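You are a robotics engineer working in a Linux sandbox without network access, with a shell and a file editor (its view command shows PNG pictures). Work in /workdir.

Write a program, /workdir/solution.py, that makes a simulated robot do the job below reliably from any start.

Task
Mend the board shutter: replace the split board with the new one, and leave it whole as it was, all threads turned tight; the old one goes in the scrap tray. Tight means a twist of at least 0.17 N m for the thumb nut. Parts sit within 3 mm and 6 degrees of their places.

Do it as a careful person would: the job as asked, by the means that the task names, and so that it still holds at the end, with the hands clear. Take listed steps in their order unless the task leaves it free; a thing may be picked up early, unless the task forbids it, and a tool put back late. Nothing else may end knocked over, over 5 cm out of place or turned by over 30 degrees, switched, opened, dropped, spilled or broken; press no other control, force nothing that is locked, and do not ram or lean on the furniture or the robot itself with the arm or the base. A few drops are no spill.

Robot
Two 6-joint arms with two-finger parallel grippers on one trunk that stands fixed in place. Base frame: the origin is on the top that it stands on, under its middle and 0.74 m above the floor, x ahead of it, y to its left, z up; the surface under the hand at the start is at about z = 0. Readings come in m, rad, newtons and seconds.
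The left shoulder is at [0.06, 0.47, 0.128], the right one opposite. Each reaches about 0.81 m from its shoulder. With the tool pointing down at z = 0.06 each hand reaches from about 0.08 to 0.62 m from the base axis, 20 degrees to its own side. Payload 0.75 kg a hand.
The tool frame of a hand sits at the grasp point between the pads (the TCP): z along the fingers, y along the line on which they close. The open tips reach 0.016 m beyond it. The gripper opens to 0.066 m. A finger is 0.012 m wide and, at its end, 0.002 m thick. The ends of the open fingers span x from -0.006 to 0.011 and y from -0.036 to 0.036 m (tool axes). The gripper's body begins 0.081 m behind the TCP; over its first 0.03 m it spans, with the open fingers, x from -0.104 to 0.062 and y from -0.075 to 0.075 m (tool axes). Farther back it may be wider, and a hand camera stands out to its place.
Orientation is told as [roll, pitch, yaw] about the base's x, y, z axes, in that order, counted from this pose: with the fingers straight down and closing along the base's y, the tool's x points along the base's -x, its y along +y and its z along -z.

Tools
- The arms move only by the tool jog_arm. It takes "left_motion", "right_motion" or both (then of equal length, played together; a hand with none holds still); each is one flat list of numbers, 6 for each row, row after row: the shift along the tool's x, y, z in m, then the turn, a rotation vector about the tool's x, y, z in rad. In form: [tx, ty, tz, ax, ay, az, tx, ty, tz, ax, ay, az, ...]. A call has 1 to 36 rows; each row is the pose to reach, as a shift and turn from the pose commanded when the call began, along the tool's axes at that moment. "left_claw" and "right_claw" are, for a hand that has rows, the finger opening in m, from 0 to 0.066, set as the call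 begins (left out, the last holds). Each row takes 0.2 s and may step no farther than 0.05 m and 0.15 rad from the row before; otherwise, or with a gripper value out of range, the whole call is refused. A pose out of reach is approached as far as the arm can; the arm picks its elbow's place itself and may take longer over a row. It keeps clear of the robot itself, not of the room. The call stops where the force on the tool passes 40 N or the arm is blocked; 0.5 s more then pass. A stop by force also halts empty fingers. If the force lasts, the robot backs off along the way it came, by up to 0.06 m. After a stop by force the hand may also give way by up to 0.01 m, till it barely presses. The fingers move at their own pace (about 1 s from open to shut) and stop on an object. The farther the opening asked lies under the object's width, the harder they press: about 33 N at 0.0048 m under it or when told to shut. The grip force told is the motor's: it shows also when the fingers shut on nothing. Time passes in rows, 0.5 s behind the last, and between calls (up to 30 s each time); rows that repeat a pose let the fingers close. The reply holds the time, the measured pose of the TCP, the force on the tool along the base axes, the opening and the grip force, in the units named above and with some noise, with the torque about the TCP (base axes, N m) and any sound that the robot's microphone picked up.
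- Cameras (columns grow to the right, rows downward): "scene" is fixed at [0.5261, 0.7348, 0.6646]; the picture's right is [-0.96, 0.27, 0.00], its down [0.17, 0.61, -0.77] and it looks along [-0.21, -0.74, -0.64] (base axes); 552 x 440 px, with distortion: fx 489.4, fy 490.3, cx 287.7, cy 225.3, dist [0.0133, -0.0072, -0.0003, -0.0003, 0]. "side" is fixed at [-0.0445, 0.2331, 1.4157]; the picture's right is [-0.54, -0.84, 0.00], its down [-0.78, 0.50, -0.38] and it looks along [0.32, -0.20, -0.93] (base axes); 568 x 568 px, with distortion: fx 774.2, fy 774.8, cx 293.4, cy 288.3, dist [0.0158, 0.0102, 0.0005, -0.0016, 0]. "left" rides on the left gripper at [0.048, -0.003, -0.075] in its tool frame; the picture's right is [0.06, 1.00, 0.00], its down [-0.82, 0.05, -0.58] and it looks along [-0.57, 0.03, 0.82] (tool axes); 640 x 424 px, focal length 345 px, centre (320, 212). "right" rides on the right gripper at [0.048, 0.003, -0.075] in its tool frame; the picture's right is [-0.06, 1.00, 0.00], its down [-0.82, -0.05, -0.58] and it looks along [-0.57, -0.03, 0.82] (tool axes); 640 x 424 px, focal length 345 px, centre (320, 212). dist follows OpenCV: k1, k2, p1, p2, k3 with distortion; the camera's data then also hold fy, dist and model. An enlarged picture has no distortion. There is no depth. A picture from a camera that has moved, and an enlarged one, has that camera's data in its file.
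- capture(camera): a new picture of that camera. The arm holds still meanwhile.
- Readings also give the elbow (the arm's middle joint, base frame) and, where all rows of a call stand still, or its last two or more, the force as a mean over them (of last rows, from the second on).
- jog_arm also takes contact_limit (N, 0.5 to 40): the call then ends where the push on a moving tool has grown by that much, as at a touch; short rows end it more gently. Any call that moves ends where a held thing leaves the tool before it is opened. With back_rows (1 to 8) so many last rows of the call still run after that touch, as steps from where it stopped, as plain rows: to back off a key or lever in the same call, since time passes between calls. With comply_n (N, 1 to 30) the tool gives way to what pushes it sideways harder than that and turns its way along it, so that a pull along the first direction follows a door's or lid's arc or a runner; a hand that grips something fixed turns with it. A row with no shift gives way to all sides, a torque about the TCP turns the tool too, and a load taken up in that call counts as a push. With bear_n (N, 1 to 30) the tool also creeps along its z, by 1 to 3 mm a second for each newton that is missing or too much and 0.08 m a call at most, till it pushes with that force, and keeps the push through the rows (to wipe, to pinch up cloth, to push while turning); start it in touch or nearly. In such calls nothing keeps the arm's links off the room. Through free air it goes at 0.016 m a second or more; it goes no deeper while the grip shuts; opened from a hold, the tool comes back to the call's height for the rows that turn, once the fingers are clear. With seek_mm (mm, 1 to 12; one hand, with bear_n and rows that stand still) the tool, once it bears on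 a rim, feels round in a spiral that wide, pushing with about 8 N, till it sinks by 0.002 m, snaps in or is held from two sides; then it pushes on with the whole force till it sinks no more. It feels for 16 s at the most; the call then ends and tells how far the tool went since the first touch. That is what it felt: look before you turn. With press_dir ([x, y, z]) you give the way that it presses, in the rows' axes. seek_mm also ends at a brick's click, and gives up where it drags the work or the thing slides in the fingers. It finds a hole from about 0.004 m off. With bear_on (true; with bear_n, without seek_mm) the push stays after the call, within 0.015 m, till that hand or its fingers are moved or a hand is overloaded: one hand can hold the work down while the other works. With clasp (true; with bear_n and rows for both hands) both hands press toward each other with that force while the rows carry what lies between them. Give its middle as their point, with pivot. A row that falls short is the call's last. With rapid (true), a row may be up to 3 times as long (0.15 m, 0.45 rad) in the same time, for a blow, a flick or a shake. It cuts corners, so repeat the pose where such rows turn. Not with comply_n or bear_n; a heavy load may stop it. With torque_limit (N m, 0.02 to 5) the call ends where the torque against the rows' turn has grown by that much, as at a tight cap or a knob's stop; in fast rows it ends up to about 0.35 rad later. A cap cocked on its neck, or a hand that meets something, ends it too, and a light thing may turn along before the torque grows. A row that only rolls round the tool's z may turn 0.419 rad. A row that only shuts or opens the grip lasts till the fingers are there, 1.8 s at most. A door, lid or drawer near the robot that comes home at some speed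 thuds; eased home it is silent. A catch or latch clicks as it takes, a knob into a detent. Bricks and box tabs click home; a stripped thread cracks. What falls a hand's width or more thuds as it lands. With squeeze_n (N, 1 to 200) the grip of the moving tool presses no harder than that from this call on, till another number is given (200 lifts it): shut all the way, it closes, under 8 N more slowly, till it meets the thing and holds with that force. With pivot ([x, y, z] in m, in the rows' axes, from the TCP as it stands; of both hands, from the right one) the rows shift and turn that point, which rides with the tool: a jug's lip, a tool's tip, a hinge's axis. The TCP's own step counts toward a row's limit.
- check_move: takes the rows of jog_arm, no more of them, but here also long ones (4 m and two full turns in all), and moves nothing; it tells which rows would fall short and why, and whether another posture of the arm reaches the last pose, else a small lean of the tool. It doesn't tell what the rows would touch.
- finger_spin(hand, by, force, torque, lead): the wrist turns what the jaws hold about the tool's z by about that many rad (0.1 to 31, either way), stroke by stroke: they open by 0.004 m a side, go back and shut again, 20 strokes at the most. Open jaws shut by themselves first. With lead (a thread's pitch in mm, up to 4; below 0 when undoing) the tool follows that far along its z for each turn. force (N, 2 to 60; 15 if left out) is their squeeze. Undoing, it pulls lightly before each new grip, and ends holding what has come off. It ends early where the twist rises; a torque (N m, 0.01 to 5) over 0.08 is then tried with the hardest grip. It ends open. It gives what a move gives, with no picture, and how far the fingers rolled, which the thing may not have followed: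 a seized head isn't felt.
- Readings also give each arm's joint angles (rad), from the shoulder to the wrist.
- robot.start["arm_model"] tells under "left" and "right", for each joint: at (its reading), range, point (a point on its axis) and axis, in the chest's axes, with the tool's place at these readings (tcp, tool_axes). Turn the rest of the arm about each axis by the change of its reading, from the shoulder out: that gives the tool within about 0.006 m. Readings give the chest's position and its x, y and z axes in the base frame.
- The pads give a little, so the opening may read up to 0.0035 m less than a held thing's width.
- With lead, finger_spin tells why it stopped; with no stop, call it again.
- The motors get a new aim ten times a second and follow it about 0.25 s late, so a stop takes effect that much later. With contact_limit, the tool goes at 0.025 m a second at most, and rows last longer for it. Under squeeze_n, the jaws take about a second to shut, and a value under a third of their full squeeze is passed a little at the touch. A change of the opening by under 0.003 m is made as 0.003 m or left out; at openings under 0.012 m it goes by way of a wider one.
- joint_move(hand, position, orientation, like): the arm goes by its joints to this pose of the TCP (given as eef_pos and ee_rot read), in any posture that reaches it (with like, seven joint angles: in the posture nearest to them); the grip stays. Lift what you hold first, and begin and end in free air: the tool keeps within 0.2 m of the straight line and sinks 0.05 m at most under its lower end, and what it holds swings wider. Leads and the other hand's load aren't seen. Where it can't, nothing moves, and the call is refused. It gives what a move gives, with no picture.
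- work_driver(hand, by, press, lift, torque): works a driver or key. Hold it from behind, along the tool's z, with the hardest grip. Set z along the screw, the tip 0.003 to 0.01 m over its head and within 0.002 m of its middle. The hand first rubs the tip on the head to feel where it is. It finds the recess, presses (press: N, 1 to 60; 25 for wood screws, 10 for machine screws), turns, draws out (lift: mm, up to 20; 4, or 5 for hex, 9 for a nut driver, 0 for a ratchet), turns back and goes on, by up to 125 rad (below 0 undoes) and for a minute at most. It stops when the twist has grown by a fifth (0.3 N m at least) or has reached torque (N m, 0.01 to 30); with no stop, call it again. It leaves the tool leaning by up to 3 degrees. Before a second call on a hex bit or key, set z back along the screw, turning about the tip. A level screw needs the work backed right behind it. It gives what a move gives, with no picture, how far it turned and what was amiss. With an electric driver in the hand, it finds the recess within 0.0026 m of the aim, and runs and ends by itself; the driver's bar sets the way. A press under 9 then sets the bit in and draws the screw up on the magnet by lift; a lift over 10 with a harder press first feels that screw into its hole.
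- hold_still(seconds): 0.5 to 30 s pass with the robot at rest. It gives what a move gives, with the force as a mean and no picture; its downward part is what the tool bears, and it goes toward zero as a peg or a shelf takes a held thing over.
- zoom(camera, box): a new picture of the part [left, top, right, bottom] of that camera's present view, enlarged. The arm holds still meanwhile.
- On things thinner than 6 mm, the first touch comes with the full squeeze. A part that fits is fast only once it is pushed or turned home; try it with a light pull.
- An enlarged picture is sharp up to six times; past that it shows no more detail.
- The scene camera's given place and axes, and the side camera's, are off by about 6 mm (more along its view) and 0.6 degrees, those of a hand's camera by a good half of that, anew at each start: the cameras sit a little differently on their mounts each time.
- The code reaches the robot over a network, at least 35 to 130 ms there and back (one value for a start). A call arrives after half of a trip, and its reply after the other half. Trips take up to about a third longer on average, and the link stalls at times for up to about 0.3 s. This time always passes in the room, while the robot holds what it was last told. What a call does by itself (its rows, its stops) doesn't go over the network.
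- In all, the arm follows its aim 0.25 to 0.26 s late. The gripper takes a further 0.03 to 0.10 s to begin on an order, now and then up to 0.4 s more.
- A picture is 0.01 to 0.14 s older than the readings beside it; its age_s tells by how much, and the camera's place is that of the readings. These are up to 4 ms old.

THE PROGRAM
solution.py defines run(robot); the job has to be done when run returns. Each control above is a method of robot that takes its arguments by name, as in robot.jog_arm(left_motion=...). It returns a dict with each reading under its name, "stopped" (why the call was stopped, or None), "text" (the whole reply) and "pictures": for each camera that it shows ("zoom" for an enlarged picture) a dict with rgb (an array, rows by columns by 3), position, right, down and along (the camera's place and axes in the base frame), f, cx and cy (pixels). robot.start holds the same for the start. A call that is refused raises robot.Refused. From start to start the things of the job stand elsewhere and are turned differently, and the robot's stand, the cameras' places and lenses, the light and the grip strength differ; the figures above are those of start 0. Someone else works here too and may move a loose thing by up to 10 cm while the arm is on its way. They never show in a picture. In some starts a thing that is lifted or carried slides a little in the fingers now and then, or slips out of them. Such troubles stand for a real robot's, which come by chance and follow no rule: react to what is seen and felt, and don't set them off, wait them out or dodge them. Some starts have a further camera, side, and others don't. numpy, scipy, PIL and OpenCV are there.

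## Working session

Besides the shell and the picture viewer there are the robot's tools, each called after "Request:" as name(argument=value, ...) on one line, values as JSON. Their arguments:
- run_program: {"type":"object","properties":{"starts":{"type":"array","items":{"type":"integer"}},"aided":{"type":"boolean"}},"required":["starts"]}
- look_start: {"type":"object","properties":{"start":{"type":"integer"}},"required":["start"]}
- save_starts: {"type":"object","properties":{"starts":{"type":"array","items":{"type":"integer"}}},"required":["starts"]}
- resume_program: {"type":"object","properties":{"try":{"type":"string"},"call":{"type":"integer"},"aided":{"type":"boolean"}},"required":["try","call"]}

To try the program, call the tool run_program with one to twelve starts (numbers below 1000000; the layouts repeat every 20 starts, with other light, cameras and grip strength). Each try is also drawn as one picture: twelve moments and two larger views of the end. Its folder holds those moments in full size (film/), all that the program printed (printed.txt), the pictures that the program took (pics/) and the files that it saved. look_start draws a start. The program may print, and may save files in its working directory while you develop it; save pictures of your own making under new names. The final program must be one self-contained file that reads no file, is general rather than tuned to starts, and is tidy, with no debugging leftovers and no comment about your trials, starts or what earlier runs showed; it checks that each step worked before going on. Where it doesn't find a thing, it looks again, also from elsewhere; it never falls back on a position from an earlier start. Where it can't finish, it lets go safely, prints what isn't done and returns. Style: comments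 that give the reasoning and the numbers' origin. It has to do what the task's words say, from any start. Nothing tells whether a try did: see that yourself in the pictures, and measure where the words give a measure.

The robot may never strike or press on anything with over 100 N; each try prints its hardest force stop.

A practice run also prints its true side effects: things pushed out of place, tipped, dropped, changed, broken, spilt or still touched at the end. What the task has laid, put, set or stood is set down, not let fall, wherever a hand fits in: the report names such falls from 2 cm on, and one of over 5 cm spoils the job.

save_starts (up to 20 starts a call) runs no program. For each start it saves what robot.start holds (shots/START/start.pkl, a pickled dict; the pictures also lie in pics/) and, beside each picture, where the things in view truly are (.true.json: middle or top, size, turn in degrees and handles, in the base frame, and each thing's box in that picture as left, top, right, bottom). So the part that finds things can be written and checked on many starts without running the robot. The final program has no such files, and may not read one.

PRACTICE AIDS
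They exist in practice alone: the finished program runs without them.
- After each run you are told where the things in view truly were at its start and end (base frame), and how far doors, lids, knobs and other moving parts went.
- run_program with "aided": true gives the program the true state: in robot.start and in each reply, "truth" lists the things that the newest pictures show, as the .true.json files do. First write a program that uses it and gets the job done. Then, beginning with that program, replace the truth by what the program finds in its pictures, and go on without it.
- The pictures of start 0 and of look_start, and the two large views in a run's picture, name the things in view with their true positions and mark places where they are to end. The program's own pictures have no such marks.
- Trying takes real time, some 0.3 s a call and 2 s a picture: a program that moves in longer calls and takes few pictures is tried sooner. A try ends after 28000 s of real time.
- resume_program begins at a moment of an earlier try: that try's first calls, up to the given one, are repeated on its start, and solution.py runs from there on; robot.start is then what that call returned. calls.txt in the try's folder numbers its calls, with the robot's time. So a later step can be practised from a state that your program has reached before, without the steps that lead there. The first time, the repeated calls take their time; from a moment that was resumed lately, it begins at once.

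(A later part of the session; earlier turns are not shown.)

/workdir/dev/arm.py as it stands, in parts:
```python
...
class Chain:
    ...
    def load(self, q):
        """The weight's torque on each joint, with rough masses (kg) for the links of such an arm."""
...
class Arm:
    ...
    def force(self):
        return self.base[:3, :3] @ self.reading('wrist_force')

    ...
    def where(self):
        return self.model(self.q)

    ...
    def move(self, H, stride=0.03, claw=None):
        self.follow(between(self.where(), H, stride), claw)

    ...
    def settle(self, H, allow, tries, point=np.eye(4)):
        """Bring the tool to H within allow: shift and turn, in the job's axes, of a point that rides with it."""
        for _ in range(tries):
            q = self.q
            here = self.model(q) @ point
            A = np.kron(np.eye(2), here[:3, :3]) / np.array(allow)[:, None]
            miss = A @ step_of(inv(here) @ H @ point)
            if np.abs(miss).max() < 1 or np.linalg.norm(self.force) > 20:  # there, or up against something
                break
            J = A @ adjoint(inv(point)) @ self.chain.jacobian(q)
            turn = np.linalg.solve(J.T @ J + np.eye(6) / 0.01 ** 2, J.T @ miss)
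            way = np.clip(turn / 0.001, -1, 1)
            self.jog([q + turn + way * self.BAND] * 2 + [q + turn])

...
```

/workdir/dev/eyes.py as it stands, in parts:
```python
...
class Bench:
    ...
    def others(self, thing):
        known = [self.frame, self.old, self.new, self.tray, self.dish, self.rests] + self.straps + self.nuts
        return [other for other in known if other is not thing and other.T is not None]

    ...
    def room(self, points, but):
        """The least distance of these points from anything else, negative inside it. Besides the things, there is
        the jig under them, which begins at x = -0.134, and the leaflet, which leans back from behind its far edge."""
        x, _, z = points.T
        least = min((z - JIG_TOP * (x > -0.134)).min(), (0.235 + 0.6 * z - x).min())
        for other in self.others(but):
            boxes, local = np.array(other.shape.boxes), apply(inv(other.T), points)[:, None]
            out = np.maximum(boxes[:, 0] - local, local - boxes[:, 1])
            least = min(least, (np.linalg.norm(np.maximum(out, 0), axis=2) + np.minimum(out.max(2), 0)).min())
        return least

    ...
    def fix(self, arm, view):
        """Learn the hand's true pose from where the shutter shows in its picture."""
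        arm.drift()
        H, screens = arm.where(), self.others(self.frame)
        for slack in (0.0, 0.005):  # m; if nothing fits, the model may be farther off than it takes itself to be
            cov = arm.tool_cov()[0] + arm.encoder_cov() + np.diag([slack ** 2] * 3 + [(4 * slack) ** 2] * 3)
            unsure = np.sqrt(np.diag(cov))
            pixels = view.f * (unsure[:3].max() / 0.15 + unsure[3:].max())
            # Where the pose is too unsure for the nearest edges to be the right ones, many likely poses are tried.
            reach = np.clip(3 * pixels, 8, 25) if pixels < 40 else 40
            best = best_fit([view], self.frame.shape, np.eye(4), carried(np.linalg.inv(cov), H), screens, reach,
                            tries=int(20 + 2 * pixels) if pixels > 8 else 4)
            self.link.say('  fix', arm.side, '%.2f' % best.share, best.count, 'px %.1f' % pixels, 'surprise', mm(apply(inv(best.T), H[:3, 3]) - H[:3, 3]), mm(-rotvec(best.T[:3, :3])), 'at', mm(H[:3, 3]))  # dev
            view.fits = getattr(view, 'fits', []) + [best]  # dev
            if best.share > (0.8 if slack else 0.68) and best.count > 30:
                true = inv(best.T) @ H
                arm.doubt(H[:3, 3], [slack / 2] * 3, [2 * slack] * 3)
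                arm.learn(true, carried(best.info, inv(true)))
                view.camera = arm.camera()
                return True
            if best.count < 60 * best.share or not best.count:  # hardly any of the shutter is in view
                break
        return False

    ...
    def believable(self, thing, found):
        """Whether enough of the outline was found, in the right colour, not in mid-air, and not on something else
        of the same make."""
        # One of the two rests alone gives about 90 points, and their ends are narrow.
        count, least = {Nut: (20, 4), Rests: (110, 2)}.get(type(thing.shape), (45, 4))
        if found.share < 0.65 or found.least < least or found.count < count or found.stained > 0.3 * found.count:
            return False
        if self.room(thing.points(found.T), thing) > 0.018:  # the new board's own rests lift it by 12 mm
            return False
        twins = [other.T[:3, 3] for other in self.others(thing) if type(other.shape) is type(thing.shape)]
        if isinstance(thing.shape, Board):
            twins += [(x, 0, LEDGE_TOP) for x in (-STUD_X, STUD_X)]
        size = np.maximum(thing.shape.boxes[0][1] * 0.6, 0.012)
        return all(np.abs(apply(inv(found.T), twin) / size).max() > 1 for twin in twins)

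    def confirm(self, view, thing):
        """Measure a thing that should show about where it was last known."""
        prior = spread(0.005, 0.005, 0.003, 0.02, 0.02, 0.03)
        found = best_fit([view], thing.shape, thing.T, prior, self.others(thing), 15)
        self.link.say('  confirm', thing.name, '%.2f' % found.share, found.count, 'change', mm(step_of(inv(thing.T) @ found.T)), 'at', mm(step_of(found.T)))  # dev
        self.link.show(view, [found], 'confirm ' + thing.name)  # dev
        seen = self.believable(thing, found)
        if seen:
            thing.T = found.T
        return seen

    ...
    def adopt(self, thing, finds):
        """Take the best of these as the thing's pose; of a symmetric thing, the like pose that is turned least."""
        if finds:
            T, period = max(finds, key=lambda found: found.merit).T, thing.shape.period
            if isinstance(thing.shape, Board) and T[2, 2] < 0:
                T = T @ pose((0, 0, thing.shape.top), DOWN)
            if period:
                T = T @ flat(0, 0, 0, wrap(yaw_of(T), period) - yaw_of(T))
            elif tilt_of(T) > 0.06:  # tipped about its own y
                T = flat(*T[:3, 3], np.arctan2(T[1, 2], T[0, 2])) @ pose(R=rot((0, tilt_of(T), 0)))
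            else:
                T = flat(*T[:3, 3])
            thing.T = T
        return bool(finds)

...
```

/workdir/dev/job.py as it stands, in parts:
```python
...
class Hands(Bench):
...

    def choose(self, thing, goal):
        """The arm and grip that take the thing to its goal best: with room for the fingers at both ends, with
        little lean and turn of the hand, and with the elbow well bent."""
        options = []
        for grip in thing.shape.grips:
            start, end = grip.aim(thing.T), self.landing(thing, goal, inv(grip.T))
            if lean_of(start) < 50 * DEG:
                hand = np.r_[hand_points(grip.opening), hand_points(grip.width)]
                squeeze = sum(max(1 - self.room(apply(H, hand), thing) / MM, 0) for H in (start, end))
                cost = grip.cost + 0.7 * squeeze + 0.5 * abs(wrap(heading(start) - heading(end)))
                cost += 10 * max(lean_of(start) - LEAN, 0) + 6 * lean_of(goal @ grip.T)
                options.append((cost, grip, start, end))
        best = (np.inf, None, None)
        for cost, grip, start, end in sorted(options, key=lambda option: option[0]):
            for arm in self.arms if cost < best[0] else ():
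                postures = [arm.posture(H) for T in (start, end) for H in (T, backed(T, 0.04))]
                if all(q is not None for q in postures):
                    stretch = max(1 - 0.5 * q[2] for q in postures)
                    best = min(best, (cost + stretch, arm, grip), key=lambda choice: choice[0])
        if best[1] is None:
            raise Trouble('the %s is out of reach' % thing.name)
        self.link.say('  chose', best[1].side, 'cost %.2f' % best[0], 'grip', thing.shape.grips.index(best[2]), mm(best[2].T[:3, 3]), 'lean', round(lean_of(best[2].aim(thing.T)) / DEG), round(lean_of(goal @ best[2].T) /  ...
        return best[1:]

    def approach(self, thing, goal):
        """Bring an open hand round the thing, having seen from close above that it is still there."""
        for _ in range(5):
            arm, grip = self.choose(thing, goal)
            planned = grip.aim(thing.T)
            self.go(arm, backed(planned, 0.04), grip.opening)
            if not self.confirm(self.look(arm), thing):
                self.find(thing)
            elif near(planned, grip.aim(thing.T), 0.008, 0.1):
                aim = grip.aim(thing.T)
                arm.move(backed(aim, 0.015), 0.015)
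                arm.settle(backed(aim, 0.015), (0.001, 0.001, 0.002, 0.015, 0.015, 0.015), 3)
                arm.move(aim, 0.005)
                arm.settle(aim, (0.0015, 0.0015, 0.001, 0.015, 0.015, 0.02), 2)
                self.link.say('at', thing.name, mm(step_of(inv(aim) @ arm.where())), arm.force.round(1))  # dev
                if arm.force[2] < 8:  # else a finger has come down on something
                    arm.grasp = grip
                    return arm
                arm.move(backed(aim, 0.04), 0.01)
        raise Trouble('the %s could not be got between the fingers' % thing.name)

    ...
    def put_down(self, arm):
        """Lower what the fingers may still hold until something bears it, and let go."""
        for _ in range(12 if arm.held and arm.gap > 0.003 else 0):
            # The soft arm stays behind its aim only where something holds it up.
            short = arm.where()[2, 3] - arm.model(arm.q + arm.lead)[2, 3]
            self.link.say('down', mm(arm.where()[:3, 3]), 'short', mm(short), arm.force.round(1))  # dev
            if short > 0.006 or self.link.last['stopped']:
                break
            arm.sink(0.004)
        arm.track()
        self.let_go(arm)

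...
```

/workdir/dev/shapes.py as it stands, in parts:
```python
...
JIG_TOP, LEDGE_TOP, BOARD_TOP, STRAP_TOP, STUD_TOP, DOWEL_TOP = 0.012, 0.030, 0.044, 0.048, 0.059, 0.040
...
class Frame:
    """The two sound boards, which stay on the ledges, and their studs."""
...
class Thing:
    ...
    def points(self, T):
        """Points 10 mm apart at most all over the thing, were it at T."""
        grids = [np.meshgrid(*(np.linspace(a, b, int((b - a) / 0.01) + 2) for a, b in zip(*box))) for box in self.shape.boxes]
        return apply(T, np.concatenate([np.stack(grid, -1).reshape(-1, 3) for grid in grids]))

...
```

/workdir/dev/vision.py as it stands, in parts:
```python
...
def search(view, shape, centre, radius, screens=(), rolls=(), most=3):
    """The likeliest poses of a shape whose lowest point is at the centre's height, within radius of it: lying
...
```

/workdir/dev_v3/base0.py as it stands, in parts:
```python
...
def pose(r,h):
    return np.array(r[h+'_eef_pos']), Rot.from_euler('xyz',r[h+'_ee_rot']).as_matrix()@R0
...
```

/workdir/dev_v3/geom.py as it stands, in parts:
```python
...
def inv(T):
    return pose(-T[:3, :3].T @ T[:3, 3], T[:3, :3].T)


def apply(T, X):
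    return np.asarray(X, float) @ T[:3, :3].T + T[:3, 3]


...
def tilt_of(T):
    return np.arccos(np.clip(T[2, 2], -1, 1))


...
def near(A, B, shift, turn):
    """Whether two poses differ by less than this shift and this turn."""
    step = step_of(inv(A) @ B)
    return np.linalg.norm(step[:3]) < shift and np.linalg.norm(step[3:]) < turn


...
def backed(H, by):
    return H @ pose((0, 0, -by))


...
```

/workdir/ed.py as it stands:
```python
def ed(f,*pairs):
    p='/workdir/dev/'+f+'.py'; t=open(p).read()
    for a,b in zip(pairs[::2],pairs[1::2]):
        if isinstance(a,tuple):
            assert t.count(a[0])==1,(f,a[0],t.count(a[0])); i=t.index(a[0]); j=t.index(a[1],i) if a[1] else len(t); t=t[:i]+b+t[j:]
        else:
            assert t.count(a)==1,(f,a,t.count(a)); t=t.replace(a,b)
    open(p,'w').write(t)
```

```bash
cd /workdir; python3 - <<'E'
import pickle,numpy as np
np.set_printoptions(suppress=True,linewidth=200,precision=4)
for run,a,b,s in (('025_start39',157,169,'left'),('025_start40',234,244,'left'),('025_start40',163,170,'left')):
  log=pickle.load(open(f'runs/{run}/log.pkl','rb')); print(run)
  for i in range(a,b):
    n,k,r=log[i]
    m=np.array(k.get(s+'_motion',[])).reshape(-1,6)
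    print(i+1,'t%.1f'%r['time'],n[:3],{a:b for a,b in k.items() if 'motion' not in a and a!='camera'},len(m),(m[-1]*1e3).round(1) if len(m) else '',r[s+'_eef_pos'],r[s+'_wrist_force'],r[s+'_joint angles'],r['stopped'] or '')
E
```

```text
025_start39
158 t423.9 cap {} 0  [0.3705, 0.043, 0.0905] [1.4, -2.7, -1.1] [0.96, 0.635, 0.0, 1.084, -0.045, 1.396, 0.929] 
159 t427.7 jog {'contact_limit': 12} 9 [  2.4 -43.4  -5.   -4.3   2.9 -26.8] [0.3658, 0.0011, 0.1034] [-3.5, 6.2, -2.3] [1.011, 0.784, 0.0, 0.773, -0.047, 1.555, 0.997] 
160 t427.7 cap {} 0  [0.3658, 0.0011, 0.1034] [-3.5, 6.2, -2.3] [1.011, 0.784, 0.0, 0.773, -0.047, 1.555, 0.997] 
161 t429.9 jog {} 7 [ 1.2 -1.9 33.2 -2.8  5.5  2.2] [0.3669, -0.0016, 0.0676] [-0.3, 0.0, -0.1] [1.011, 0.815, 0.0, 0.836, -0.045, 1.47, 1.002] 
162 t431.2 jog {} 3 [ 0.1  0.1 -2.8  2.  -1.3  1. ] [0.3666, -0.0023, 0.0675] [1.9, -2.6, -0.4] [1.011, 0.815, 0.0, 0.836, -0.042, 1.468, 1.002] 
163 t432.5 jog {} 3 [-0.2  0.7 -2.7  0.2 -1.5  0.8] [0.3662, -0.0004, 0.0659] [3.3, -5.4, -0.4] [1.011, 0.812, 0.0, 0.845, -0.045, 1.466, 1.002] 
164 t433.7 jog {} 3 [-0.3 -0.6 -3.7  5.4 -3.5  1. ] [0.366, 0.0007, 0.0695] [-0.8, 1.7, -1.4] [1.009, 0.81, 0.0, 0.838, -0.047, 1.482, 1.002] 
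165 t434.9 jog {} 3 [ 0.3 -2.3 -0.9  7.7 -3.6  3. ] [0.3675, -0.0026, 0.0696] [2.4, -5.5, -0.3] [1.011, 0.81, 0.0, 0.838, -0.045, 1.463, 1.002] 
166 t436.2 jog {} 3 [ 0.8  1.1 -0.6 -4.1  2.6  1.1] [0.3656, -0.0006, 0.0698] [-0.5, 0.9, -1.1] [1.011, 0.808, 0.0, 0.838, -0.042, 1.477, 0.998] 
167 t438.1 jog {} 6 [  1.3   1.1  11.9 -17.8  11.6   0.9] [0.3661, -0.0014, 0.071] [-0.7, 2.2, 0.1] [1.011, 0.808, 0.0, 0.834, -0.042, 1.475, 0.998] 
168 t439.6 jog {'left_claw': 0.035500000000000004} 2 [ -1.9  -1.9 -13.1  22.9 -14.8  -1.1] [0.3662, -0.002, 0.0734] [-0.6, 0.0, -1.3] [1.011, 0.808, 0.0, 0.827, -0.042, 1.482, 0.998] 
169 t441.9 jog {} 8 [ -1.8   0.7 -40.   -0.2  -0.   -6.2] [0.3664, -0.0019, 0.115] [-0.3, -0.2, -0.7] [1.009, 0.801, 0.0, 0.7, -0.042, 1.609, 0.998] 
025_start40
235 t569.0 cap {} 0  [0.4692, 0.1821, 0.0781] [3.2, -1.7, -0.5] [0.6, 0.559, 0.0, 1.258, 0.033, 1.325, 2.159] 
236 t571.2 jog {} 7 [-1.9 -1.9 37.8  4.8 -5.1  3.7] [0.4712, 0.1839, 0.0457] [2.3, -0.3, 0.3] [0.599, 0.59, 0.0, 1.316, 0.023, 1.227, 2.145] 
237 t572.4 jog {} 3 [ 0.3  1.2  5.1 -8.3 -2.4 -3.1] [0.469, 0.1842, 0.0415] [-3.4, 2.0, -0.9] [0.599, 0.595, 0.0, 1.321, 0.028, 1.229, 2.152] 
238 t573.5 jog {} 3 [ 0.9 -1.1  1.4  2.7  1.7 -0.1] [0.4717, 0.1823, 0.0379] [0.9, -1.2, -1.1] [0.599, 0.607, 0.0, 1.314, 0.028, 1.218, 2.152] 
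239 t574.7 jog {} 3 [-0.5  0.9 -2.  -0.9 -0.7 -0.1] [0.4709, 0.183, 0.0371] [2.6, -1.9, -0.8] [0.599, 0.606, 0.0, 1.318, 0.028, 1.218, 2.152] 
240 t575.9 jog {} 3 [ 0.   0.1 -2.6  2.2  1.3 -0. ] [0.4701, 0.1831, 0.0373] [3.0, -2.3, 0.1] [0.599, 0.606, 0.0, 1.318, 0.03, 1.22, 2.152] 
241 t577.1 jog {} 3 [-0.1 -0.4 -2.7  3.6  1.4  0.1] [0.4702, 0.1843, 0.0391] [1.2, -1.5, -2.4] [0.599, 0.602, 0.0, 1.318, 0.024, 1.225, 2.152] 
242 t578.9 jog {} 6 [ -1.4   1.6  11.5 -19.1 -12.8  -0.5] [0.469, 0.1842, 0.0384] [-1.8, 1.3, -0.2] [0.599, 0.604, 0.0, 1.318, 0.028, 1.23, 2.152] 
243 t579.9 jog {'left_claw': 0.064} 2 [  1.2  -0.  -10.5  11.2  12.1  -0.8] [0.4687, 0.1844, 0.0385] [-0.4, 0.1, -0.4] [0.599, 0.604, 0.0, 1.318, 0.028, 1.232, 2.152] 
244 t582.3 jog {} 9 [  0.7   0.8 -40.   -0.5   0.5   2.4] [0.468, 0.1841, 0.0801] [-1.6, 0.4, -1.1] [0.6, 0.559, 0.0, 1.253, 0.03, 1.346, 2.152] 
025_start40
164 t434.7 jog {} 8 [  0.2  -0.4 -18.5   2.   -1.4   1.1] [0.3707, 0.0498, 0.0852] [3.5, -3.6, -0.4] [0.927, 0.639, 0.0, 1.094, 0.019, 1.41, 0.899] 
165 t434.7 cap {} 0  [0.3707, 0.0498, 0.0852] [3.5, -3.6, -0.4] [0.927, 0.639, 0.0, 1.094, 0.019, 1.41, 0.899] 
166 t438.4 jog {'contact_limit': 12} 8 [  2.1 -43.1  -7.5  -5.7   0.1  -9.9] [0.3693, 0.0089, 0.0988] [-3.5, 5.8, -1.6] [0.976, 0.791, 0.0, 0.771, 0.012, 1.578, 0.969] 
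167 t438.4 cap {} 0  [0.3693, 0.0089, 0.0988] [-3.5, 5.8, -1.6] [0.976, 0.791, 0.0, 0.771, 0.012, 1.578, 0.969] 
168 t440.7 jog {} 7 [ 0.5 -1.9 31.8  2.3  6.4  5.6] [0.3693, 0.007, 0.0676] [0.5, 0.7, -0.3] [0.976, 0.808, 0.0, 0.845, 0.017, 1.491, 0.963] 
169 t442.5 jog {} 6 [  0.6   1.3  11.9 -17.6  12.2  -0.3] [0.3694, 0.0067, 0.0639] [-2.9, 4.3, 3.8] [0.976, 0.817, 0.0, 0.841, 0.017, 1.489, 0.963] 
170 t443.5 jog {'left_claw': 0.035500000000000004} 2 [ -1.   -1.7  -8.1  15.1 -10.5   0.3] [0.3698, 0.006, 0.0616] [1.2, -1.5, 0.3] [0.976, 0.82, 0.0, 0.843, 0.017, 1.482, 0.963] 
```

```bash
cd /workdir; python3 - <<'E'
import re,glob,numpy as np
np.set_printoptions(suppress=True,linewidth=200)
R=[]
for f in sorted(glob.glob('runs/02[45]_*/out.txt')):
    L=open(f).read().split('\n')
    for i,l in enumerate(L):
        m=re.search(r'^(\d+) t\d+ down \[(.*?)\] short (\S+) \[(.*?)\]',l)
        if m: R.append([int(f.split('start')[1].split('/')[0]),int(m[1])]+[float(x) for x in m[2].split()]+[float(m[3])]+[float(x) for x in m[4].split()]+[' down ' not in L[i+1]])
R=np.array(R); print(len(R)); print(R[(R[:,8]<3.5)])
print(np.percentile(R[R[:,9]>0][:,8],[0,5,25,50,75,100]))
E
grep -h "^[0-9]* t[0-9]* at " runs/025_*/out.txt | python3 -c "
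import sys,re,numpy as np
F=np.array([[float(x) for x in re.findall(r'\[(.*?)\]',l)[1].split()] for l in sys.stdin]); print('free-air force z',np.percentile(F[:,2],[0,1,50,99,100]))"
```

```text
188
[[ 102.    58.   -72.1  -60.8   63.6    8.5   -1.6   -3.1    2.6    1. ]
 [ 102.   136.   -71.4   59.    63.1    9.2    0.2    0.6    0.3    1. ]
 [ 102.   179.    70.5   58.7   63.8    8.5   -0.4    0.3    0.5    1. ]
 [ 130.   132.   -72.7   58.1   62.8    6.4   -0.8    1.1    3.3    1. ]
 [ 130.   239.   172.6  237.3   32.     9.1   -2.9    2.2    3.2    1. ]
 [ 130.   288.   175.5 -217.8   45.7   10.2   -1.5   -0.6   -1.3    1. ]
 [ 130.   315.   175.7 -218.3   44.9    9.1   -1.3   -1.3   -0.1    1. ]
 [ 130.   330.   123.5 -154.4   94.1    0.     2.3    0.7    0.     0. ]
 [ 130.   331.   123.8 -154.2   94.1    4.1   -0.3   -0.6    0.6    0. ]
 [ 130.   332.   124.1 -154.    92.2    6.2   -0.6    0.6    1.1    1. ]
 [ 130.   363.   173.5 -254.2   42.6    8.6   -1.6   -0.5    2.     1. ]
 [ 130.   387.   175.7 -217.6   43.3    6.6   -1.2   -0.7    1.3    1. ]
 [ 141.   171.    69.4   58.4   65.1    6.1   -3.7    4.1    1.9    1. ]
 [ 141.   244.   171.7  237.2   36.     9.4   -1.7    1.4   -0.4    1. ]
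 [  27.   139.   -70.9   59.2   62.1    9.4   -1.7    1.9    1.3    1. ]
 [  27.   188.    66.9   59.6   69.6   12.5    1.5   -0.7    0.4    1. ]
 [  28.   170.    67.6   59.    62.1    7.1   -1.9    3.7    2.7    1. ]
 [  29.    54.   -72.2  -58.7   63.7    8.2   -0.7   -2.2    3.3    1. ]
 [  30.   173.    69.1   61.3   62.5    9.1   -2.1    4.7   -0.2    1. ]
 [  33.   138.   -72.8   60.    62.7   10.4   -1.1    3.6    0.5    1. ]
 [  33.   174.    69.7   60.1   63.8    9.    -3.     4.7    3.1    1. ]
 [  34.   101.    68.1  -59.6   63.3    7.    -2.1   -1.8   -0.6    1. ]
 [  39.   167.    68.2   59.1   70.8   13.    -0.7    2.2    0.1    1. ]
 [  39.   474.    69.3  -58.2   89.3    0.    -0.1    0.3   -1.1    0. ]
 [  39.   475.    70.2  -57.1   89.2    4.     0.7    2.    -1.1    0. ]
 [  39.   476.    69.5  -56.5   89.2    8.     0.3    0.6    0.3    1. ]
 [  40.   242.   169.1  239.    37.8   10.5   -1.8    1.3   -0.2    1. ]
 [  41.   158.    68.7   58.6   63.4    8.6   -2.6    4.4    3.     1. ]
 [  44.   103.    68.3  -59.9   63.7    9.6   -2.    -1.9    3.2    1. ]
 [  44.   187.    68.2   58.8   64.9   10.    -1.6    1.7    0.7    1. ]
 [  45.   169.    68.8   60.4   64.     8.6   -0.6    0.3    2.2    1. ]
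 [  45.   232.   172.8  238.4   36.     8.9   -2.3    1.3    2.8    1. ]
 [  46.   175.    68.    60.6   63.7    8.5   -2.7    4.1    2.3    1. ]]
[-1.3    0.365  4.525  6.1   11.55  22.3  ]
free-air force z [-1.3  -1.23  0.    4.04 11.6 ]
```

```bash
cd /workdir; cat > /tmp/a.py <<'E'
from ed import ed
ed('job',
'''        for _ in range(12 if arm.held and arm.gap > 0.003 else 0):
            # The soft arm stays behind its aim only where something holds it up.
''','''        for _ in range(15 if arm.held and arm.gap > 0.003 else 0):
            # The soft arm stays behind its aim where something holds it up. Friction alone does that for up to
            # 13 mm, but then no push shows.
''',
"            if short > 0.006 or self.link.last['stopped']:","            if short > (0.005 if arm.force[2] > 3 else 0.018) or self.link.last['stopped']:")
ed('eyes',
"            if best.share > (0.8 if slack else 0.68) and best.count > 30:","            if best.share > (0.8 if slack else 0.6) and best.count > 30 and best.merit > 20:",
"            elif tilt_of(T) > 0.06:  # tipped about its own y","            elif tilt_of(T) > 0.15:  # tipped about its own y; so small a thing's tilt is 0.1 rad unsure")
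E
python3 - < /tmp/a.py; ./mk dev; grep -h "^[0-9]* t[0-9]* at " runs/025_*/out.txt | python3 -c "
import sys,re,numpy as np
for l in sys.stdin:
    if float(re.findall(r'\[(.*?)\]',l)[1].split()[2])>3: print(l.strip())"; ls runs | grep 019; grep -E "=====|LOST|FOUND|Trouble" runs/019_start23/out.txt | tail -12 | cut -c1-150; sed -n 705,712p runs/019_start23/calls.txt | cut -c1-120
```

```text
1711 lines dev
222 t556 at right strap [-0.5  1.5 -1.6 -4.6 -4.4  1. ] [-1.2 -0.  11.6]
230 t567 at right strap [ 1.  -0.3 -0.9 -0.5  0.1  2.9] [-1.6  0.3  5.3]
332 t740 at far left nut [ 1.1 -0.4  2.8 -5.   2.8  3.3] [ 2.4 -3.9  3.5]
019_start13
019_start14
019_start15
019_start16
019_start17
019_start18
019_start19
019_start20
019_start21
019_start22
019_start23
019_start24
521 t1009 FOUND left strap [  0.8 102.9  53.1 -11.2 -78.2 -12.9]
548 t1064 ===== 11 fit and tighten the far left nut cpu 123
557 t1075 FOUND far left nut [ 51.  136.8  41.7   0.    0.    0. ]
606 t1186 ===== 12 fit and tighten the near left nut cpu 131
656 t1292 ===== 13 fit and tighten the far right nut cpu 132
709 t1408 ===== 14 fit and tighten the near right nut cpu 133
731 t1455 FOUND near right nut [107.5  58.9  31.9 -14.6 631.8  44.7]
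755 t1524 FOUND near right nut [ 189.    27.6   38.2 -862.4  867.4 1386.7]
778 t1588 FOUND near right nut [ 149.7   32.2   30.2 -851.3  845.1 1405.7]
788 t1618 FOUND near right nut [120.6  59.3  11.1 -19.6 978.9  36.7]
    raise Trouble('the %s arm does not reach %s' % (self.side, np.round(H[:3, 3], 3)))
<run_path>.Trouble: the right arm does not reach [0.126 0.059 0.101]
705 1404.3 s jog_arm
706 1405.1 s jog_arm
707 1406.4 s jog_arm
708 1408.5 s jog_arm
709 1408.6 s capture
710 1411.8 s jog_arm
711 1411.9 s capture
712 1415.3 s jog_arm
```

Request:
resume_program(try="019_start23", call=709)

```text
start 23: the program ran to its end; ended at 1574 s after 68 calls; force stops 1, the hardest at 40 N; side effects: none; picture: runs/026_start23/film.png
truly, at the start (base frame, m): new board middle [0.471, -0.275, 0.031], turned -90.0 degrees; strap hinge middle [0.289, 0.05, 0.053], turned -90.0 degrees; strap hinge middle [0.289, -0.16, 0.053], turned -90.0 degrees; thumb nut middle [0.229, 0.05, 0.056], turned -90.0 degrees; thumb nut middle [0.371, 0.05, 0.056], turned -90.0 degrees; thumb nut middle [0.229, -0.16, 0.056], turned -90.0 degrees; thumb nut middle [0.371, -0.16, 0.056], turned -90.0 degrees; split board middle [0.3, -0.055, 0.037], turned -90.0 degrees; scrap top [0.47, 0.18, 0.016], turned -90.0 degrees; board shutter middle [0.3, -0.055, 0.036], turned -90.0 degrees; repair jig board middle [0.346, -0.055, 0.012], turned -90.0 degrees; scrap tray middle [0.47, 0.18, 0.027], turned -90.0 degrees; nut dish middle [0.3, -0.365, 0.019], turned -90.0 degrees; leaflet middle [0.626, -0.055, 0.133], turned -90.0 degrees
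truly, at the end (base frame, m): new board middle [0.3, -0.053, 0.037], turned -90.0 degrees; strap hinge middle [0.288, 0.051, 0.053], turned -91.0 degrees; strap hinge middle [0.289, -0.158, 0.053], turned -90.0 degrees; thumb nut middle [0.229, 0.051, 0.056], turned 143.0 degrees; thumb nut middle [0.371, 0.051, 0.056], turned -36.0 degrees; thumb nut middle [-0.02, -0.067, 0.011], turned 151.0 degrees; thumb nut middle [0.37, -0.159, 0.056], turned 54.0 degrees; split board middle [0.47, 0.182, 0.023], turned -90.0 degrees; scrap top [0.47, 0.18, 0.016], turned -90.0 degrees; roller sleeve middle [0.327, 0.682, 0.056], turned -90.0 degrees; board shutter middle [0.3, -0.054, 0.036], turned -90.0 degrees; repair jig board middle [0.346, -0.055, 0.012], turned -90.0 degrees; scrap tray middle [0.47, 0.18, 0.027], turned -90.0 degrees; paint caddy middle [0.311, 0.755, 0.036], turned -90.0 degrees; nut dish middle [0.3, -0.365, 0.019], turned -90.0 degrees
['/workdir/ck/1408.50_0.3182.pkl']
FAILED fit and tighten the near right nut Refused('row 1 steps farther than a row can; nothing moved')
```

```bash
cd /workdir; cut -c1-210 runs/026_start23/out.txt | grep -v "  fix " | head -90
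```

```text
709 t1409 ===== 14 fit and tighten the near right nut cpu 1
709 t1409   chose right cost 0.12 grip 0 [ 0.   0.  19.5] lean 0 0 room 3.7
711 t1412   confirm near right nut 0.00 0 change [0. 0. 0. 0. 0. 0.] at [-71.3 -60.1  43.2  -1.2  -1.3  -0.5]
717 t1421   scan near right nut [('0.96', 26, 3, 75.0, -109.0, 46.0, 22), ('0.78', 29, 9, 77.0, -110.0, 49.0, 38), ('0.71', 29, 12, 65.0, -102.0, 61.0, 119)]
718 t1421   scan near right nut [('0.59', 32, 10, 69.0, -105.0, 60.0, 39), ('0.64', 17, 6, 59.0, -103.0, 62.0, 91), ('0.42', 22, 10, 62.0, -98.0, 70.0, 126)]
718 t1421 FOUND near right nut [  64.8 -101.8   60.6  513.5 2030.1 -301.4]
718 t1421   chose right cost 13.77 grip 96 [-9.5  0.  10. ] lean 29 90 room -0.5
720 t1431   confirm near right nut 0.57 4 change [0.5 0.8 1.3 0.8 2.4 0. ] at [  66.  -101.5   59.5  514.6 2032.3 -301.8]
726 t1440   scan near right nut [('0.66', 29, 14, 131.0, 64.0, 35.0, 106), ('0.49', 38, 17, 130.0, 51.0, 37.0, 107), ('0.50', 31, 13, 159.0, 52.0, 56.0, 141)]
732 t1453   scan near right nut [('0.95', 37, 18, 149.0, 35.0, 25.0, 63), ('0.94', 32, 14, 159.0, 35.0, 24.0, 63), ('0.91', 32, 14, 163.0, 35.0, 25.0, 63)]
738 t1467   scan near right nut [('0.91', 32, 8, 80.0, -106.0, 47.0, 38), ('1.00', 21, 5, 79.0, -109.0, 49.0, 47), ('0.80', 32, 10, 77.0, -105.0, 49.0, 38)]
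745 t1487   scan near right nut [('0.68', 41, 13, 226.0, 109.0, 29.0, 121), ('0.51', 57, 25, 169.0, 57.0, 33.0, 79), ('0.48', 47, 20, 155.0, 56.0, 32.0, 80)]
752 t1504   scan near right nut [('0.56', 29, 14, 143.0, -164.0, 64.0, 49), ('0.56', 29, 14, 178.0, -157.0, 54.0, 49), ('0.58', 26, 11, 144.0, -158.0, 56.0, 50)]
759 t1523   scan near right nut [('0.58', 81, 34, 69.0, 103.0, 59.0, 31), ('0.58', 79, 34, 69.0, 103.0, 59.0, 32), ('0.58', 79, 33, 69.0, 103.0, 59.0, 33)]
766 t1545   scan near right nut [('0.27', 28, 13, 45.0, -202.0, 59.0, 48), ('0.39', 12, 6, -100.0, -166.0, 29.0, 78), ('0.26', 26, 12, 41.0, -167.0, 32.0, 88)]
772 t1562   scan near right nut [('0.66', 69, 33, -322.0, -19.0, 3.0, 44), ('0.66', 69, 33, -322.0, -19.0, 3.0, 43), ('0.58', 74, 36, -312.0, -11.0, 18.0, 126)]
773 t1562   scan near right nut []
773 t1562 FOUND near right nut [-322.   -18.8    3.3 -306.8  733.7  751.1]
773 t1562   chose right cost 2.45 grip 0 [ 0.   0.  19.5] lean 44 0 room 2.3
775 t1572   confirm near right nut 0.90 38 change [ 1.8  2.3 -1.  -0.6  5.4  0. ] at [-323.3  -16.8    1.3 -309.4  738.6  750.8]
776 t1573 Traceback (most recent call last):
  File "solution.py", line 1704, in run
    step(*args)
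    ~~~~^^^^^^^
  File "solution.py", line 1606, in fit_nut
    self.shift(nut, lambda: nut.place, self.screw_on, self.screwed_down)
    ~~~~~~~~~~^^^^^^^^^^^^^^^^^^^^^^^^^^^^^^^^^^^^^^^^^^^^^^^^^^^^^^^^^^
  File "solution.py", line 1434, in shift
    arm = self.approach(thing, goal())
  File "solution.py", line 1336, in approach
    arm.settle(backed(aim, 0.015), (0.001, 0.001, 0.002, 0.015, 0.015, 0.015), 3)
    ~~~~~~~~~~^^^^^^^^^^^^^^^^^^^^^^^^^^^^^^^^^^^^^^^^^^^^^^^^^^^^^^^^^^^^^^^^^^^
  File "solution.py", line 974, in settle
    self.jog([q + turn + way * self.BAND] * 2 + [q + turn])
    ~~~~~~~~^^^^^^^^^^^^^^^^^^^^^^^^^^^^^^^^^^^^^^^^^^^^^^^
  File "solution.py", line 912, in jog
    reply = self.link.call('jog_arm', **{self.side + '_motion': rows}, **options)
  File "solution.py", line 118, in call
    r=getattr(s.robot,name)(**k); s.n+=1
           ~~~~~~~~~~~~^^
Refused: row 1 steps farther than a row can; nothing moved
```

View /workdir/runs/026_start23/film.png

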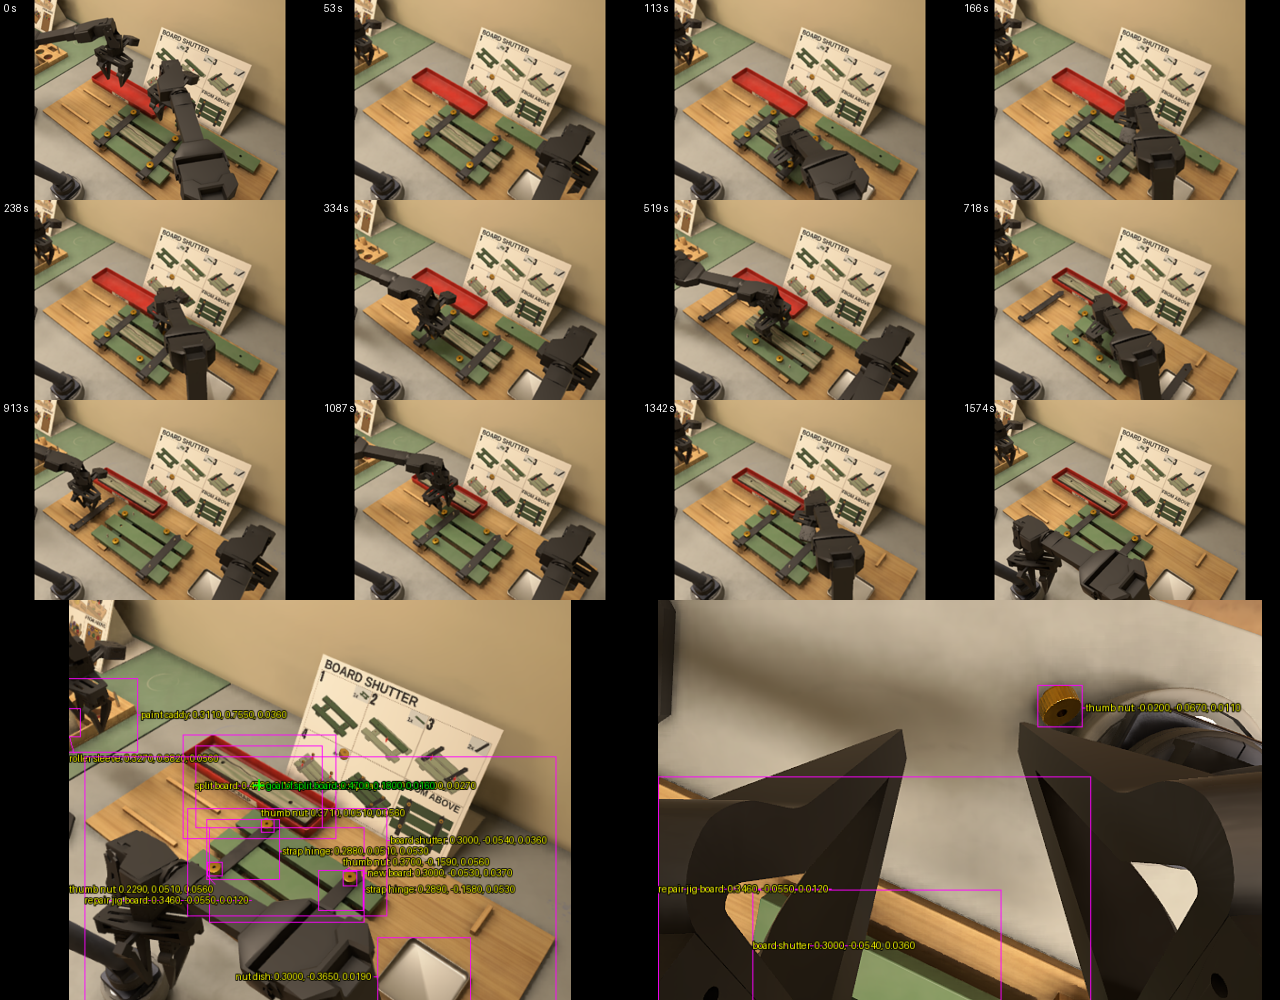

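```bash
cd /workdir; cat > /tmp/a.py <<'E'
from ed import ed
ed('job',
'''    def choose(self, thing, goal):
        """The arm and grip that take the thing to its goal best: with room for the fingers at both ends, with
        little lean and turn of the hand, and with the elbow well bent."""''',
'''    def choose(self, thing, goal, failed):
        """The arm and grip that take the thing to its goal best: with room for the fingers at both ends, with
        little lean and turn of the hand, with the elbow well bent, and rather not one that has failed."""''',
"                cost = grip.cost + 0.7 * squeeze + 0.5","                cost = grip.cost + failed.count(grip) + 0.7 * squeeze + 0.5",
'''        for _ in range(5):
            arm, grip = self.choose(thing, goal)
''','''        failed = []
        for _ in range(6):
            arm, grip = self.choose(thing, goal, failed)
''',
'''                if arm.force[2] < 8:  # else a finger has come down on something
                    arm.grasp = grip
                    return arm
                arm.move(backed(aim, 0.04), 0.01)
''','''                if arm.force[2] < 8 and near(aim, arm.where(), 0.006, 0.06):  # else a finger has met something
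                    arm.grasp = grip
                    return arm
                failed.append(grip)
                arm.move(backed(arm.where(), 0.04), 0.01)
''')
ed('arm',
'''            if np.abs(miss).max() < 1 or np.linalg.norm(self.force) > 20:  # there, or up against something
                break
''','''            held_off = np.linalg.norm(self.force) > 20 or not near(here, H @ point, 0.025, 0.1)
            if np.abs(miss).max() < 1 or held_off:
                break
''')
ed('eyes',
('''        twins = [other.T''','''    def confirm'''),
'''        twins = [other.middle() for other in self.others(thing) if type(other.shape) is type(thing.shape)]
        if isinstance(thing.shape, Board):
            twins += [np.mean(board, 0) for board in Frame.painted]
        size = np.maximum(thing.shape.boxes[0][1] * 0.6, 0.012)
        middle = found.T @ pose((0, 0, thing.shape.top / 2))
        return all(np.abs(apply(inv(middle), twin) / size).max() > 1 for twin in twins)

''',
'''        the jig under them, which begins at x = -0.134, and the leaflet, which leans back from behind its far edge."""
        x, _, z = points.T
        least = min((z - JIG_TOP * (x > -0.134)).min(), (0.235 + 0.6 * z - x).min())
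''','''        the jig under them, which begins at x = -0.134, the leaflet, which leans back from behind its far edge, and
        the robot's own post, which the arms keep some 50 mm away from."""
        x, _, z = points.T
        post = np.linalg.norm(points[:, :2] - self.arms[0].base[:2, 3], axis=1) - 0.05
        least = min((z - JIG_TOP * (x > -0.134)).min(), (0.235 + 0.6 * z - x).min(), post.min())
''')
E
python3 - < /tmp/a.py; ./mk dev; python3 - <<'E'
import pickle,numpy as np
np.set_printoptions(suppress=True,linewidth=200,precision=4)
log=pickle.load(open('/workdir/runs/026_start23/log.pkl','rb'))
for n,k,r in log[-4:]:
    m=np.array(k.get('right_motion',[])).reshape(-1,6)
    print(n,len(m),(m[-1]*1e3).round(1) if len(m) else '',r['right_eef_pos'],r['right_ee_rot'],r['right_wrist_force'],r['right_joint angles'],r['stopped'])
E
tail -3 runs/026_start23/calls.txt; ls runs/026_start23/pics | tail -3
```

```text
1717 lines dev
zoom 0  [0.021, -0.1559, 0.2203] [0.031, 0.015, 0.023] [-0.9, 0.4, -0.7] [1.686, -0.162, 0.0, 1.78, 0.012, 1.491, 1.662] None
jog_arm 19 [  15.1  112.5  180.5  306.9  731.2 -736.9] [0.0051, -0.0886, 0.1496] [-0.168, 0.328, 0.379] [-0.8, -3.5, -0.8] [1.59, 0.288, 0.0, 1.492, 0.243, 1.637, 1.166] None
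capture 0  [0.0051, -0.0886, 0.1496] [-0.168, 0.328, 0.379] [-0.8, -3.5, -0.8] [1.59, 0.288, 0.0, 1.492, 0.243, 1.637, 1.166] None
jog_arm 12 [ -39.5   62.6  111.8   40.   405.6 -412.6] [0.0051, -0.0874, 0.1489] [-0.168, 0.328, 0.379] [-0.4, -4.4, -1.9] [1.59, 0.293, 0.0, 1.487, 0.243, 1.639, 1.164] None
774 1572.3 s jog_arm
775 1572.4 s capture
776 1573.4 s jog_arm
833_zoom.png
835_right.json
835_right.png
```

Request:
resume_program(try="019_start23", call=709)

```text
start 23: the program ran to its end; ended at 1514 s after 41 calls; force stops 0; side effects: none; picture: runs/027_start23/film.png
truly, at the start (base frame, m): new board middle [0.471, -0.275, 0.031], turned -90.0 degrees; strap hinge middle [0.289, 0.05, 0.053], turned -90.0 degrees; strap hinge middle [0.289, -0.16, 0.053], turned -90.0 degrees; thumb nut middle [0.229, 0.05, 0.056], turned -90.0 degrees; thumb nut middle [0.371, 0.05, 0.056], turned -90.0 degrees; thumb nut middle [0.229, -0.16, 0.056], turned -90.0 degrees; thumb nut middle [0.371, -0.16, 0.056], turned -90.0 degrees; split board middle [0.3, -0.055, 0.037], turned -90.0 degrees; scrap top [0.47, 0.18, 0.016], turned -90.0 degrees; board shutter middle [0.3, -0.055, 0.036], turned -90.0 degrees; repair jig board middle [0.346, -0.055, 0.012], turned -90.0 degrees; scrap tray middle [0.47, 0.18, 0.027], turned -90.0 degrees; nut dish middle [0.3, -0.365, 0.019], turned -90.0 degrees; leaflet middle [0.626, -0.055, 0.133], turned -90.0 degrees
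truly, at the end (base frame, m): new board middle [0.3, -0.053, 0.037], turned -90.0 degrees; strap hinge middle [0.288, 0.051, 0.053], turned -91.0 degrees; strap hinge middle [0.289, -0.158, 0.053], turned -90.0 degrees; thumb nut middle [0.229, 0.051, 0.056], turned 143.0 degrees; thumb nut middle [0.371, 0.051, 0.056], turned -36.0 degrees; thumb nut middle [-0.02, -0.067, 0.011], turned 151.0 degrees; thumb nut middle [0.37, -0.159, 0.056], turned 54.0 degrees; split board middle [0.47, 0.182, 0.023], turned -90.0 degrees; scrap top [0.47, 0.18, 0.016], turned -90.0 degrees; roller sleeve middle [0.327, 0.682, 0.056], turned -90.0 degrees; scrap tray middle [0.47, 0.18, 0.027], turned -90.0 degrees; paint caddy middle [0.311, 0.755, 0.036], turned -90.0 degrees
['/workdir/ck/1408.60_-0.0820.pkl', '/workdir/ck/1408.50_0.3182.pkl']
FAILED fit and tighten the near right nut Trouble('the right arm does not reach [-0.375 -0.011  0.125]')
```

```bash
cd /workdir; cut -c1-210 runs/027_start23/out.txt | grep -v "  fix " | head -40; grep -c "  !" runs/026_start23/out.txt; grep "  ! " runs/019_start23/out.txt | grep -v torque | cut -c1-160
```

```text
709 t1409 ===== 14 fit and tighten the near right nut cpu 0
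709 t1409   chose right cost 0.12 grip 0 [ 0.   0.  19.5] lean 0 0 room 3.7
711 t1412   confirm near right nut 0.00 0 change [0. 0. 0. 0. 0. 0.] at [-71.3 -60.1  43.2  -1.2  -1.3  -0.5]
717 t1421   scan near right nut [('0.88', 23, 6, 77.0, -111.0, 48.0, 42), ('0.86', 24, 5, 79.0, -110.0, 48.0, 40), ('0.83', 24, 5, 79.0, -110.0, 48.0, 39)]
723 t1434   scan near right nut [('0.98', 21, 1, 81.0, -104.0, 45.0, 33), ('0.74', 23, 9, 71.0, -101.0, 58.0, 124), ('0.69', 22, 9, 71.0, -101.0, 58.0, 125)]
730 t1455   scan near right nut [('0.52', 67, 32, 70.0, 99.0, 59.0, 43), ('0.52', 61, 25, 72.0, 107.0, 57.0, 37), ('0.45', 82, 38, 58.0, 109.0, 75.0, 129)]
737 t1476   scan near right nut [('0.66', 69, 33, -323.0, -18.0, 4.0, 43), ('0.52', 67, 32, -311.0, -10.0, 15.0, 128), ('0.52', 67, 31, -322.0, -16.0, 18.0, 136)]
738 t1476   scan near right nut []
738 t1476 FOUND near right nut [-322.7  -17.8    3.8 -287.5  720.2  722.3]
738 t1476   chose right cost 12.15 grip 96 [-9.5  0.  10. ] lean 47 90 room 0.5
740 t1489   confirm near right nut 0.63 44 change [-2.1  0.8  0.5 -8.6  6.5  0. ] at [-324.1  -18.1    5.7 -297.8  723.4  724.9]
746 t1499   scan near right nut [('0.75', 117, 58, -322.0, -18.0, 2.0, 44), ('0.75', 117, 58, -322.0, -18.0, 2.0, 44), ('0.72', 112, 53, -322.0, -18.0, 2.0, 44)]
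747 t1499   scan near right nut [('0.79', 41, 17, -325.0, -19.0, 8.0, 49), ('0.59', 38, 18, -317.0, -9.0, 23.0, 134), ('0.48', 25, 11, -312.0, -15.0, 3.0, 35)]
747 t1499 FOUND near right nut [-324.6  -19.4    7.8 -352.9  813.6  765.9]
747 t1499   chose right cost 11.74 grip 88 [ 9.5  0.  10. ] lean 41 90 room 6.8
750 t1514   confirm near right nut 0.83 43 change [ 2.8 -0.7 -0.3  0.6  0.3  0. ] at [-323.   -18.7    5.5 -352.6  814.1  765.6]
750 t1514 Traceback (most recent call last):
  File "solution.py", line 1710, in run
    step(*args)
    ~~~~^^^^^^^
  File "solution.py", line 1612, in fit_nut
    self.shift(nut, lambda: nut.place, self.screw_on, self.screwed_down)
    ~~~~~~~~~~^^^^^^^^^^^^^^^^^^^^^^^^^^^^^^^^^^^^^^^^^^^^^^^^^^^^^^^^^^
  File "solution.py", line 1440, in shift
    arm = self.approach(thing, goal())
  File "solution.py", line 1340, in approach
    arm.move(backed(aim, 0.015), 0.015)
    ~~~~~~~~^^^^^^^^^^^^^^^^^^^^^^^^^^^
  File "solution.py", line 939, in move
    self.follow(between(self.where(), H, stride), claw)
    ~~~~~~~~~~~^^^^^^^^^^^^^^^^^^^^^^^^^^^^^^^^^^^^^^^^
  File "solution.py", line 935, in follow
    goals.append(self.joints(H, goals[-1]))
                 ~~~~~~~~~~~^^^^^^^^^^^^^^
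  File "solution.py", line 954, in joints
    raise Trouble('the %s arm does not reach %s' % (self.side, np.round(H[:3, 3], 3)))
<run_path>.Trouble: the right arm does not reach [-0.375 -0.011  0.125]

0
257 t586    ! jog_arm stopped in row 6 (right hand): the force on the tool passed its limit at 40 N (the readings are from after the stop); the commanded pose i
456 t880    ! jog_arm stopped in row 10 (left hand): the held thing left the tool; the commanded pose is now the measured one
```

```bash
cd /workdir; grep -E "LOST|NOT CONF" -A40 runs/01[5-9]_*/out.txt runs/02[0-5]_*/out.txt | grep -E "LOST|NOT CONF|FOUND" | grep -vE "tray|dish|rests" | sed 's/runs.//; s/.out.txt//' | cut -c1-130 | head -70; ls runs/027_start23/ | grep -E "ov_7(46|47|50|40)"
```

```text
019_start18:174 t429 NOT CONFIRMED far left nut
019_start18-181 t440 FOUND far left nut [   71.1   107.     51.7   101.8    17.1 -2808. ]
019_start20:183 t448 LOST left strap the fingers are 0 mm apart
019_start20-191 t460 FOUND left strap [  0.8 105.3  44.   -8.4   5.1   8.1]
019_start23:398 t770 NOT CONFIRMED new board
019_start23-404 t781 FOUND new board [ 169.1 -271.9   23.9   -8.9   -6.4  -36.2]
019_start23:456 t880 LOST left strap the fingers are 0 mm apart
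019_start23-464 t891 FOUND left strap [  0.  255.1  21.9 -24.9   8.   11. ]
019_start23:486 t942 NOT CONFIRMED left strap
019_start23-492 t950 FOUND left strap [ -0.7  99.6  53.  -60.4 -67.7 -62.4]
019_start23:515 t1001 NOT CONFIRMED left strap
019_start23-521 t1009 FOUND left strap [  0.8 102.9  53.1 -11.2 -78.2 -12.9]
019_start23-557 t1075 FOUND far left nut [ 51.  136.8  41.7   0.    0.    0. ]
020_start26:112 t272 LOST near left nut the fingers are 32 mm apart
020_start26-121 t283 FOUND near left nut [-70.9 104.8  49.    0.    0.    0. ]
020_start26:133 t309 LOST near left nut the fingers are 32 mm apart
024_start130:330 t731 LOST new board the fingers are 13 mm apart
024_start130-340 t748 FOUND new board [ 132.2 -160.4   25.   -28.3   -1.8  -10. ]
024_start33:192 t467 LOST left strap the fingers are 0 mm apart
024_start33-200 t478 FOUND left strap [ -1.  226.5  16.3 381.2  -5.4 -15.1]
025_start39:205 t507 LOST right strap the fingers are 0 mm apart
025_start39-213 t519 FOUND right strap [  12.8 -215.5   13.6    3.    19.5   -2.8]
025_start39:474 t1041 LOST far right nut the far right nut has slid to the fingertips
025_start39-485 t1056 FOUND far right nut [  71.5  -59.    39.9 -174.3    3.3 3098.6]
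ov_740_confirm_near_right_nut.jpg
ov_740_look.jpg
ov_746_look.jpg
ov_746_scan0_near_right_nut.jpg
ov_746_scan1_near_right_nut.jpg
ov_746_scan2_near_right_nut.jpg
ov_747_scan0_near_right_nut.jpg
ov_750_confirm_near_right_nut.jpg
ov_750_look.jpg
```

```bash
cd /workdir; python3 - <<'E'
import cv2,numpy as np
ims=[]
for f in ('746_scan0_near_right_nut','746_scan1_near_right_nut','746_scan2_near_right_nut','747_scan0_near_right_nut','740_confirm_near_right_nut','750_confirm_near_right_nut'):
    im=cv2.imread(f'runs/027_start23/ov_{f}.jpg'); m=(im[:,:,0]>200)&(im[:,:,1]>200)&(im[:,:,2]<90)
    ys,xs=np.nonzero(m); r=90 if '747' in f else 40
    if len(ys)==0: ims.append(np.zeros((400,400,3),np.uint8)); continue
    cy,cx=int(ys.mean()),int(xs.mean()); p=cv2.copyMakeBorder(im,r,r,r,r,0)
    ims.append(cv2.resize(p[cy:cy+2*r,cx:cx+2*r],(400,400),interpolation=cv2.INTER_CUBIC))
cv2.imwrite('v/m.png',np.vstack([np.hstack(ims[:3]),np.hstack(ims[3:])]))
E
```

```text
(no output)
```

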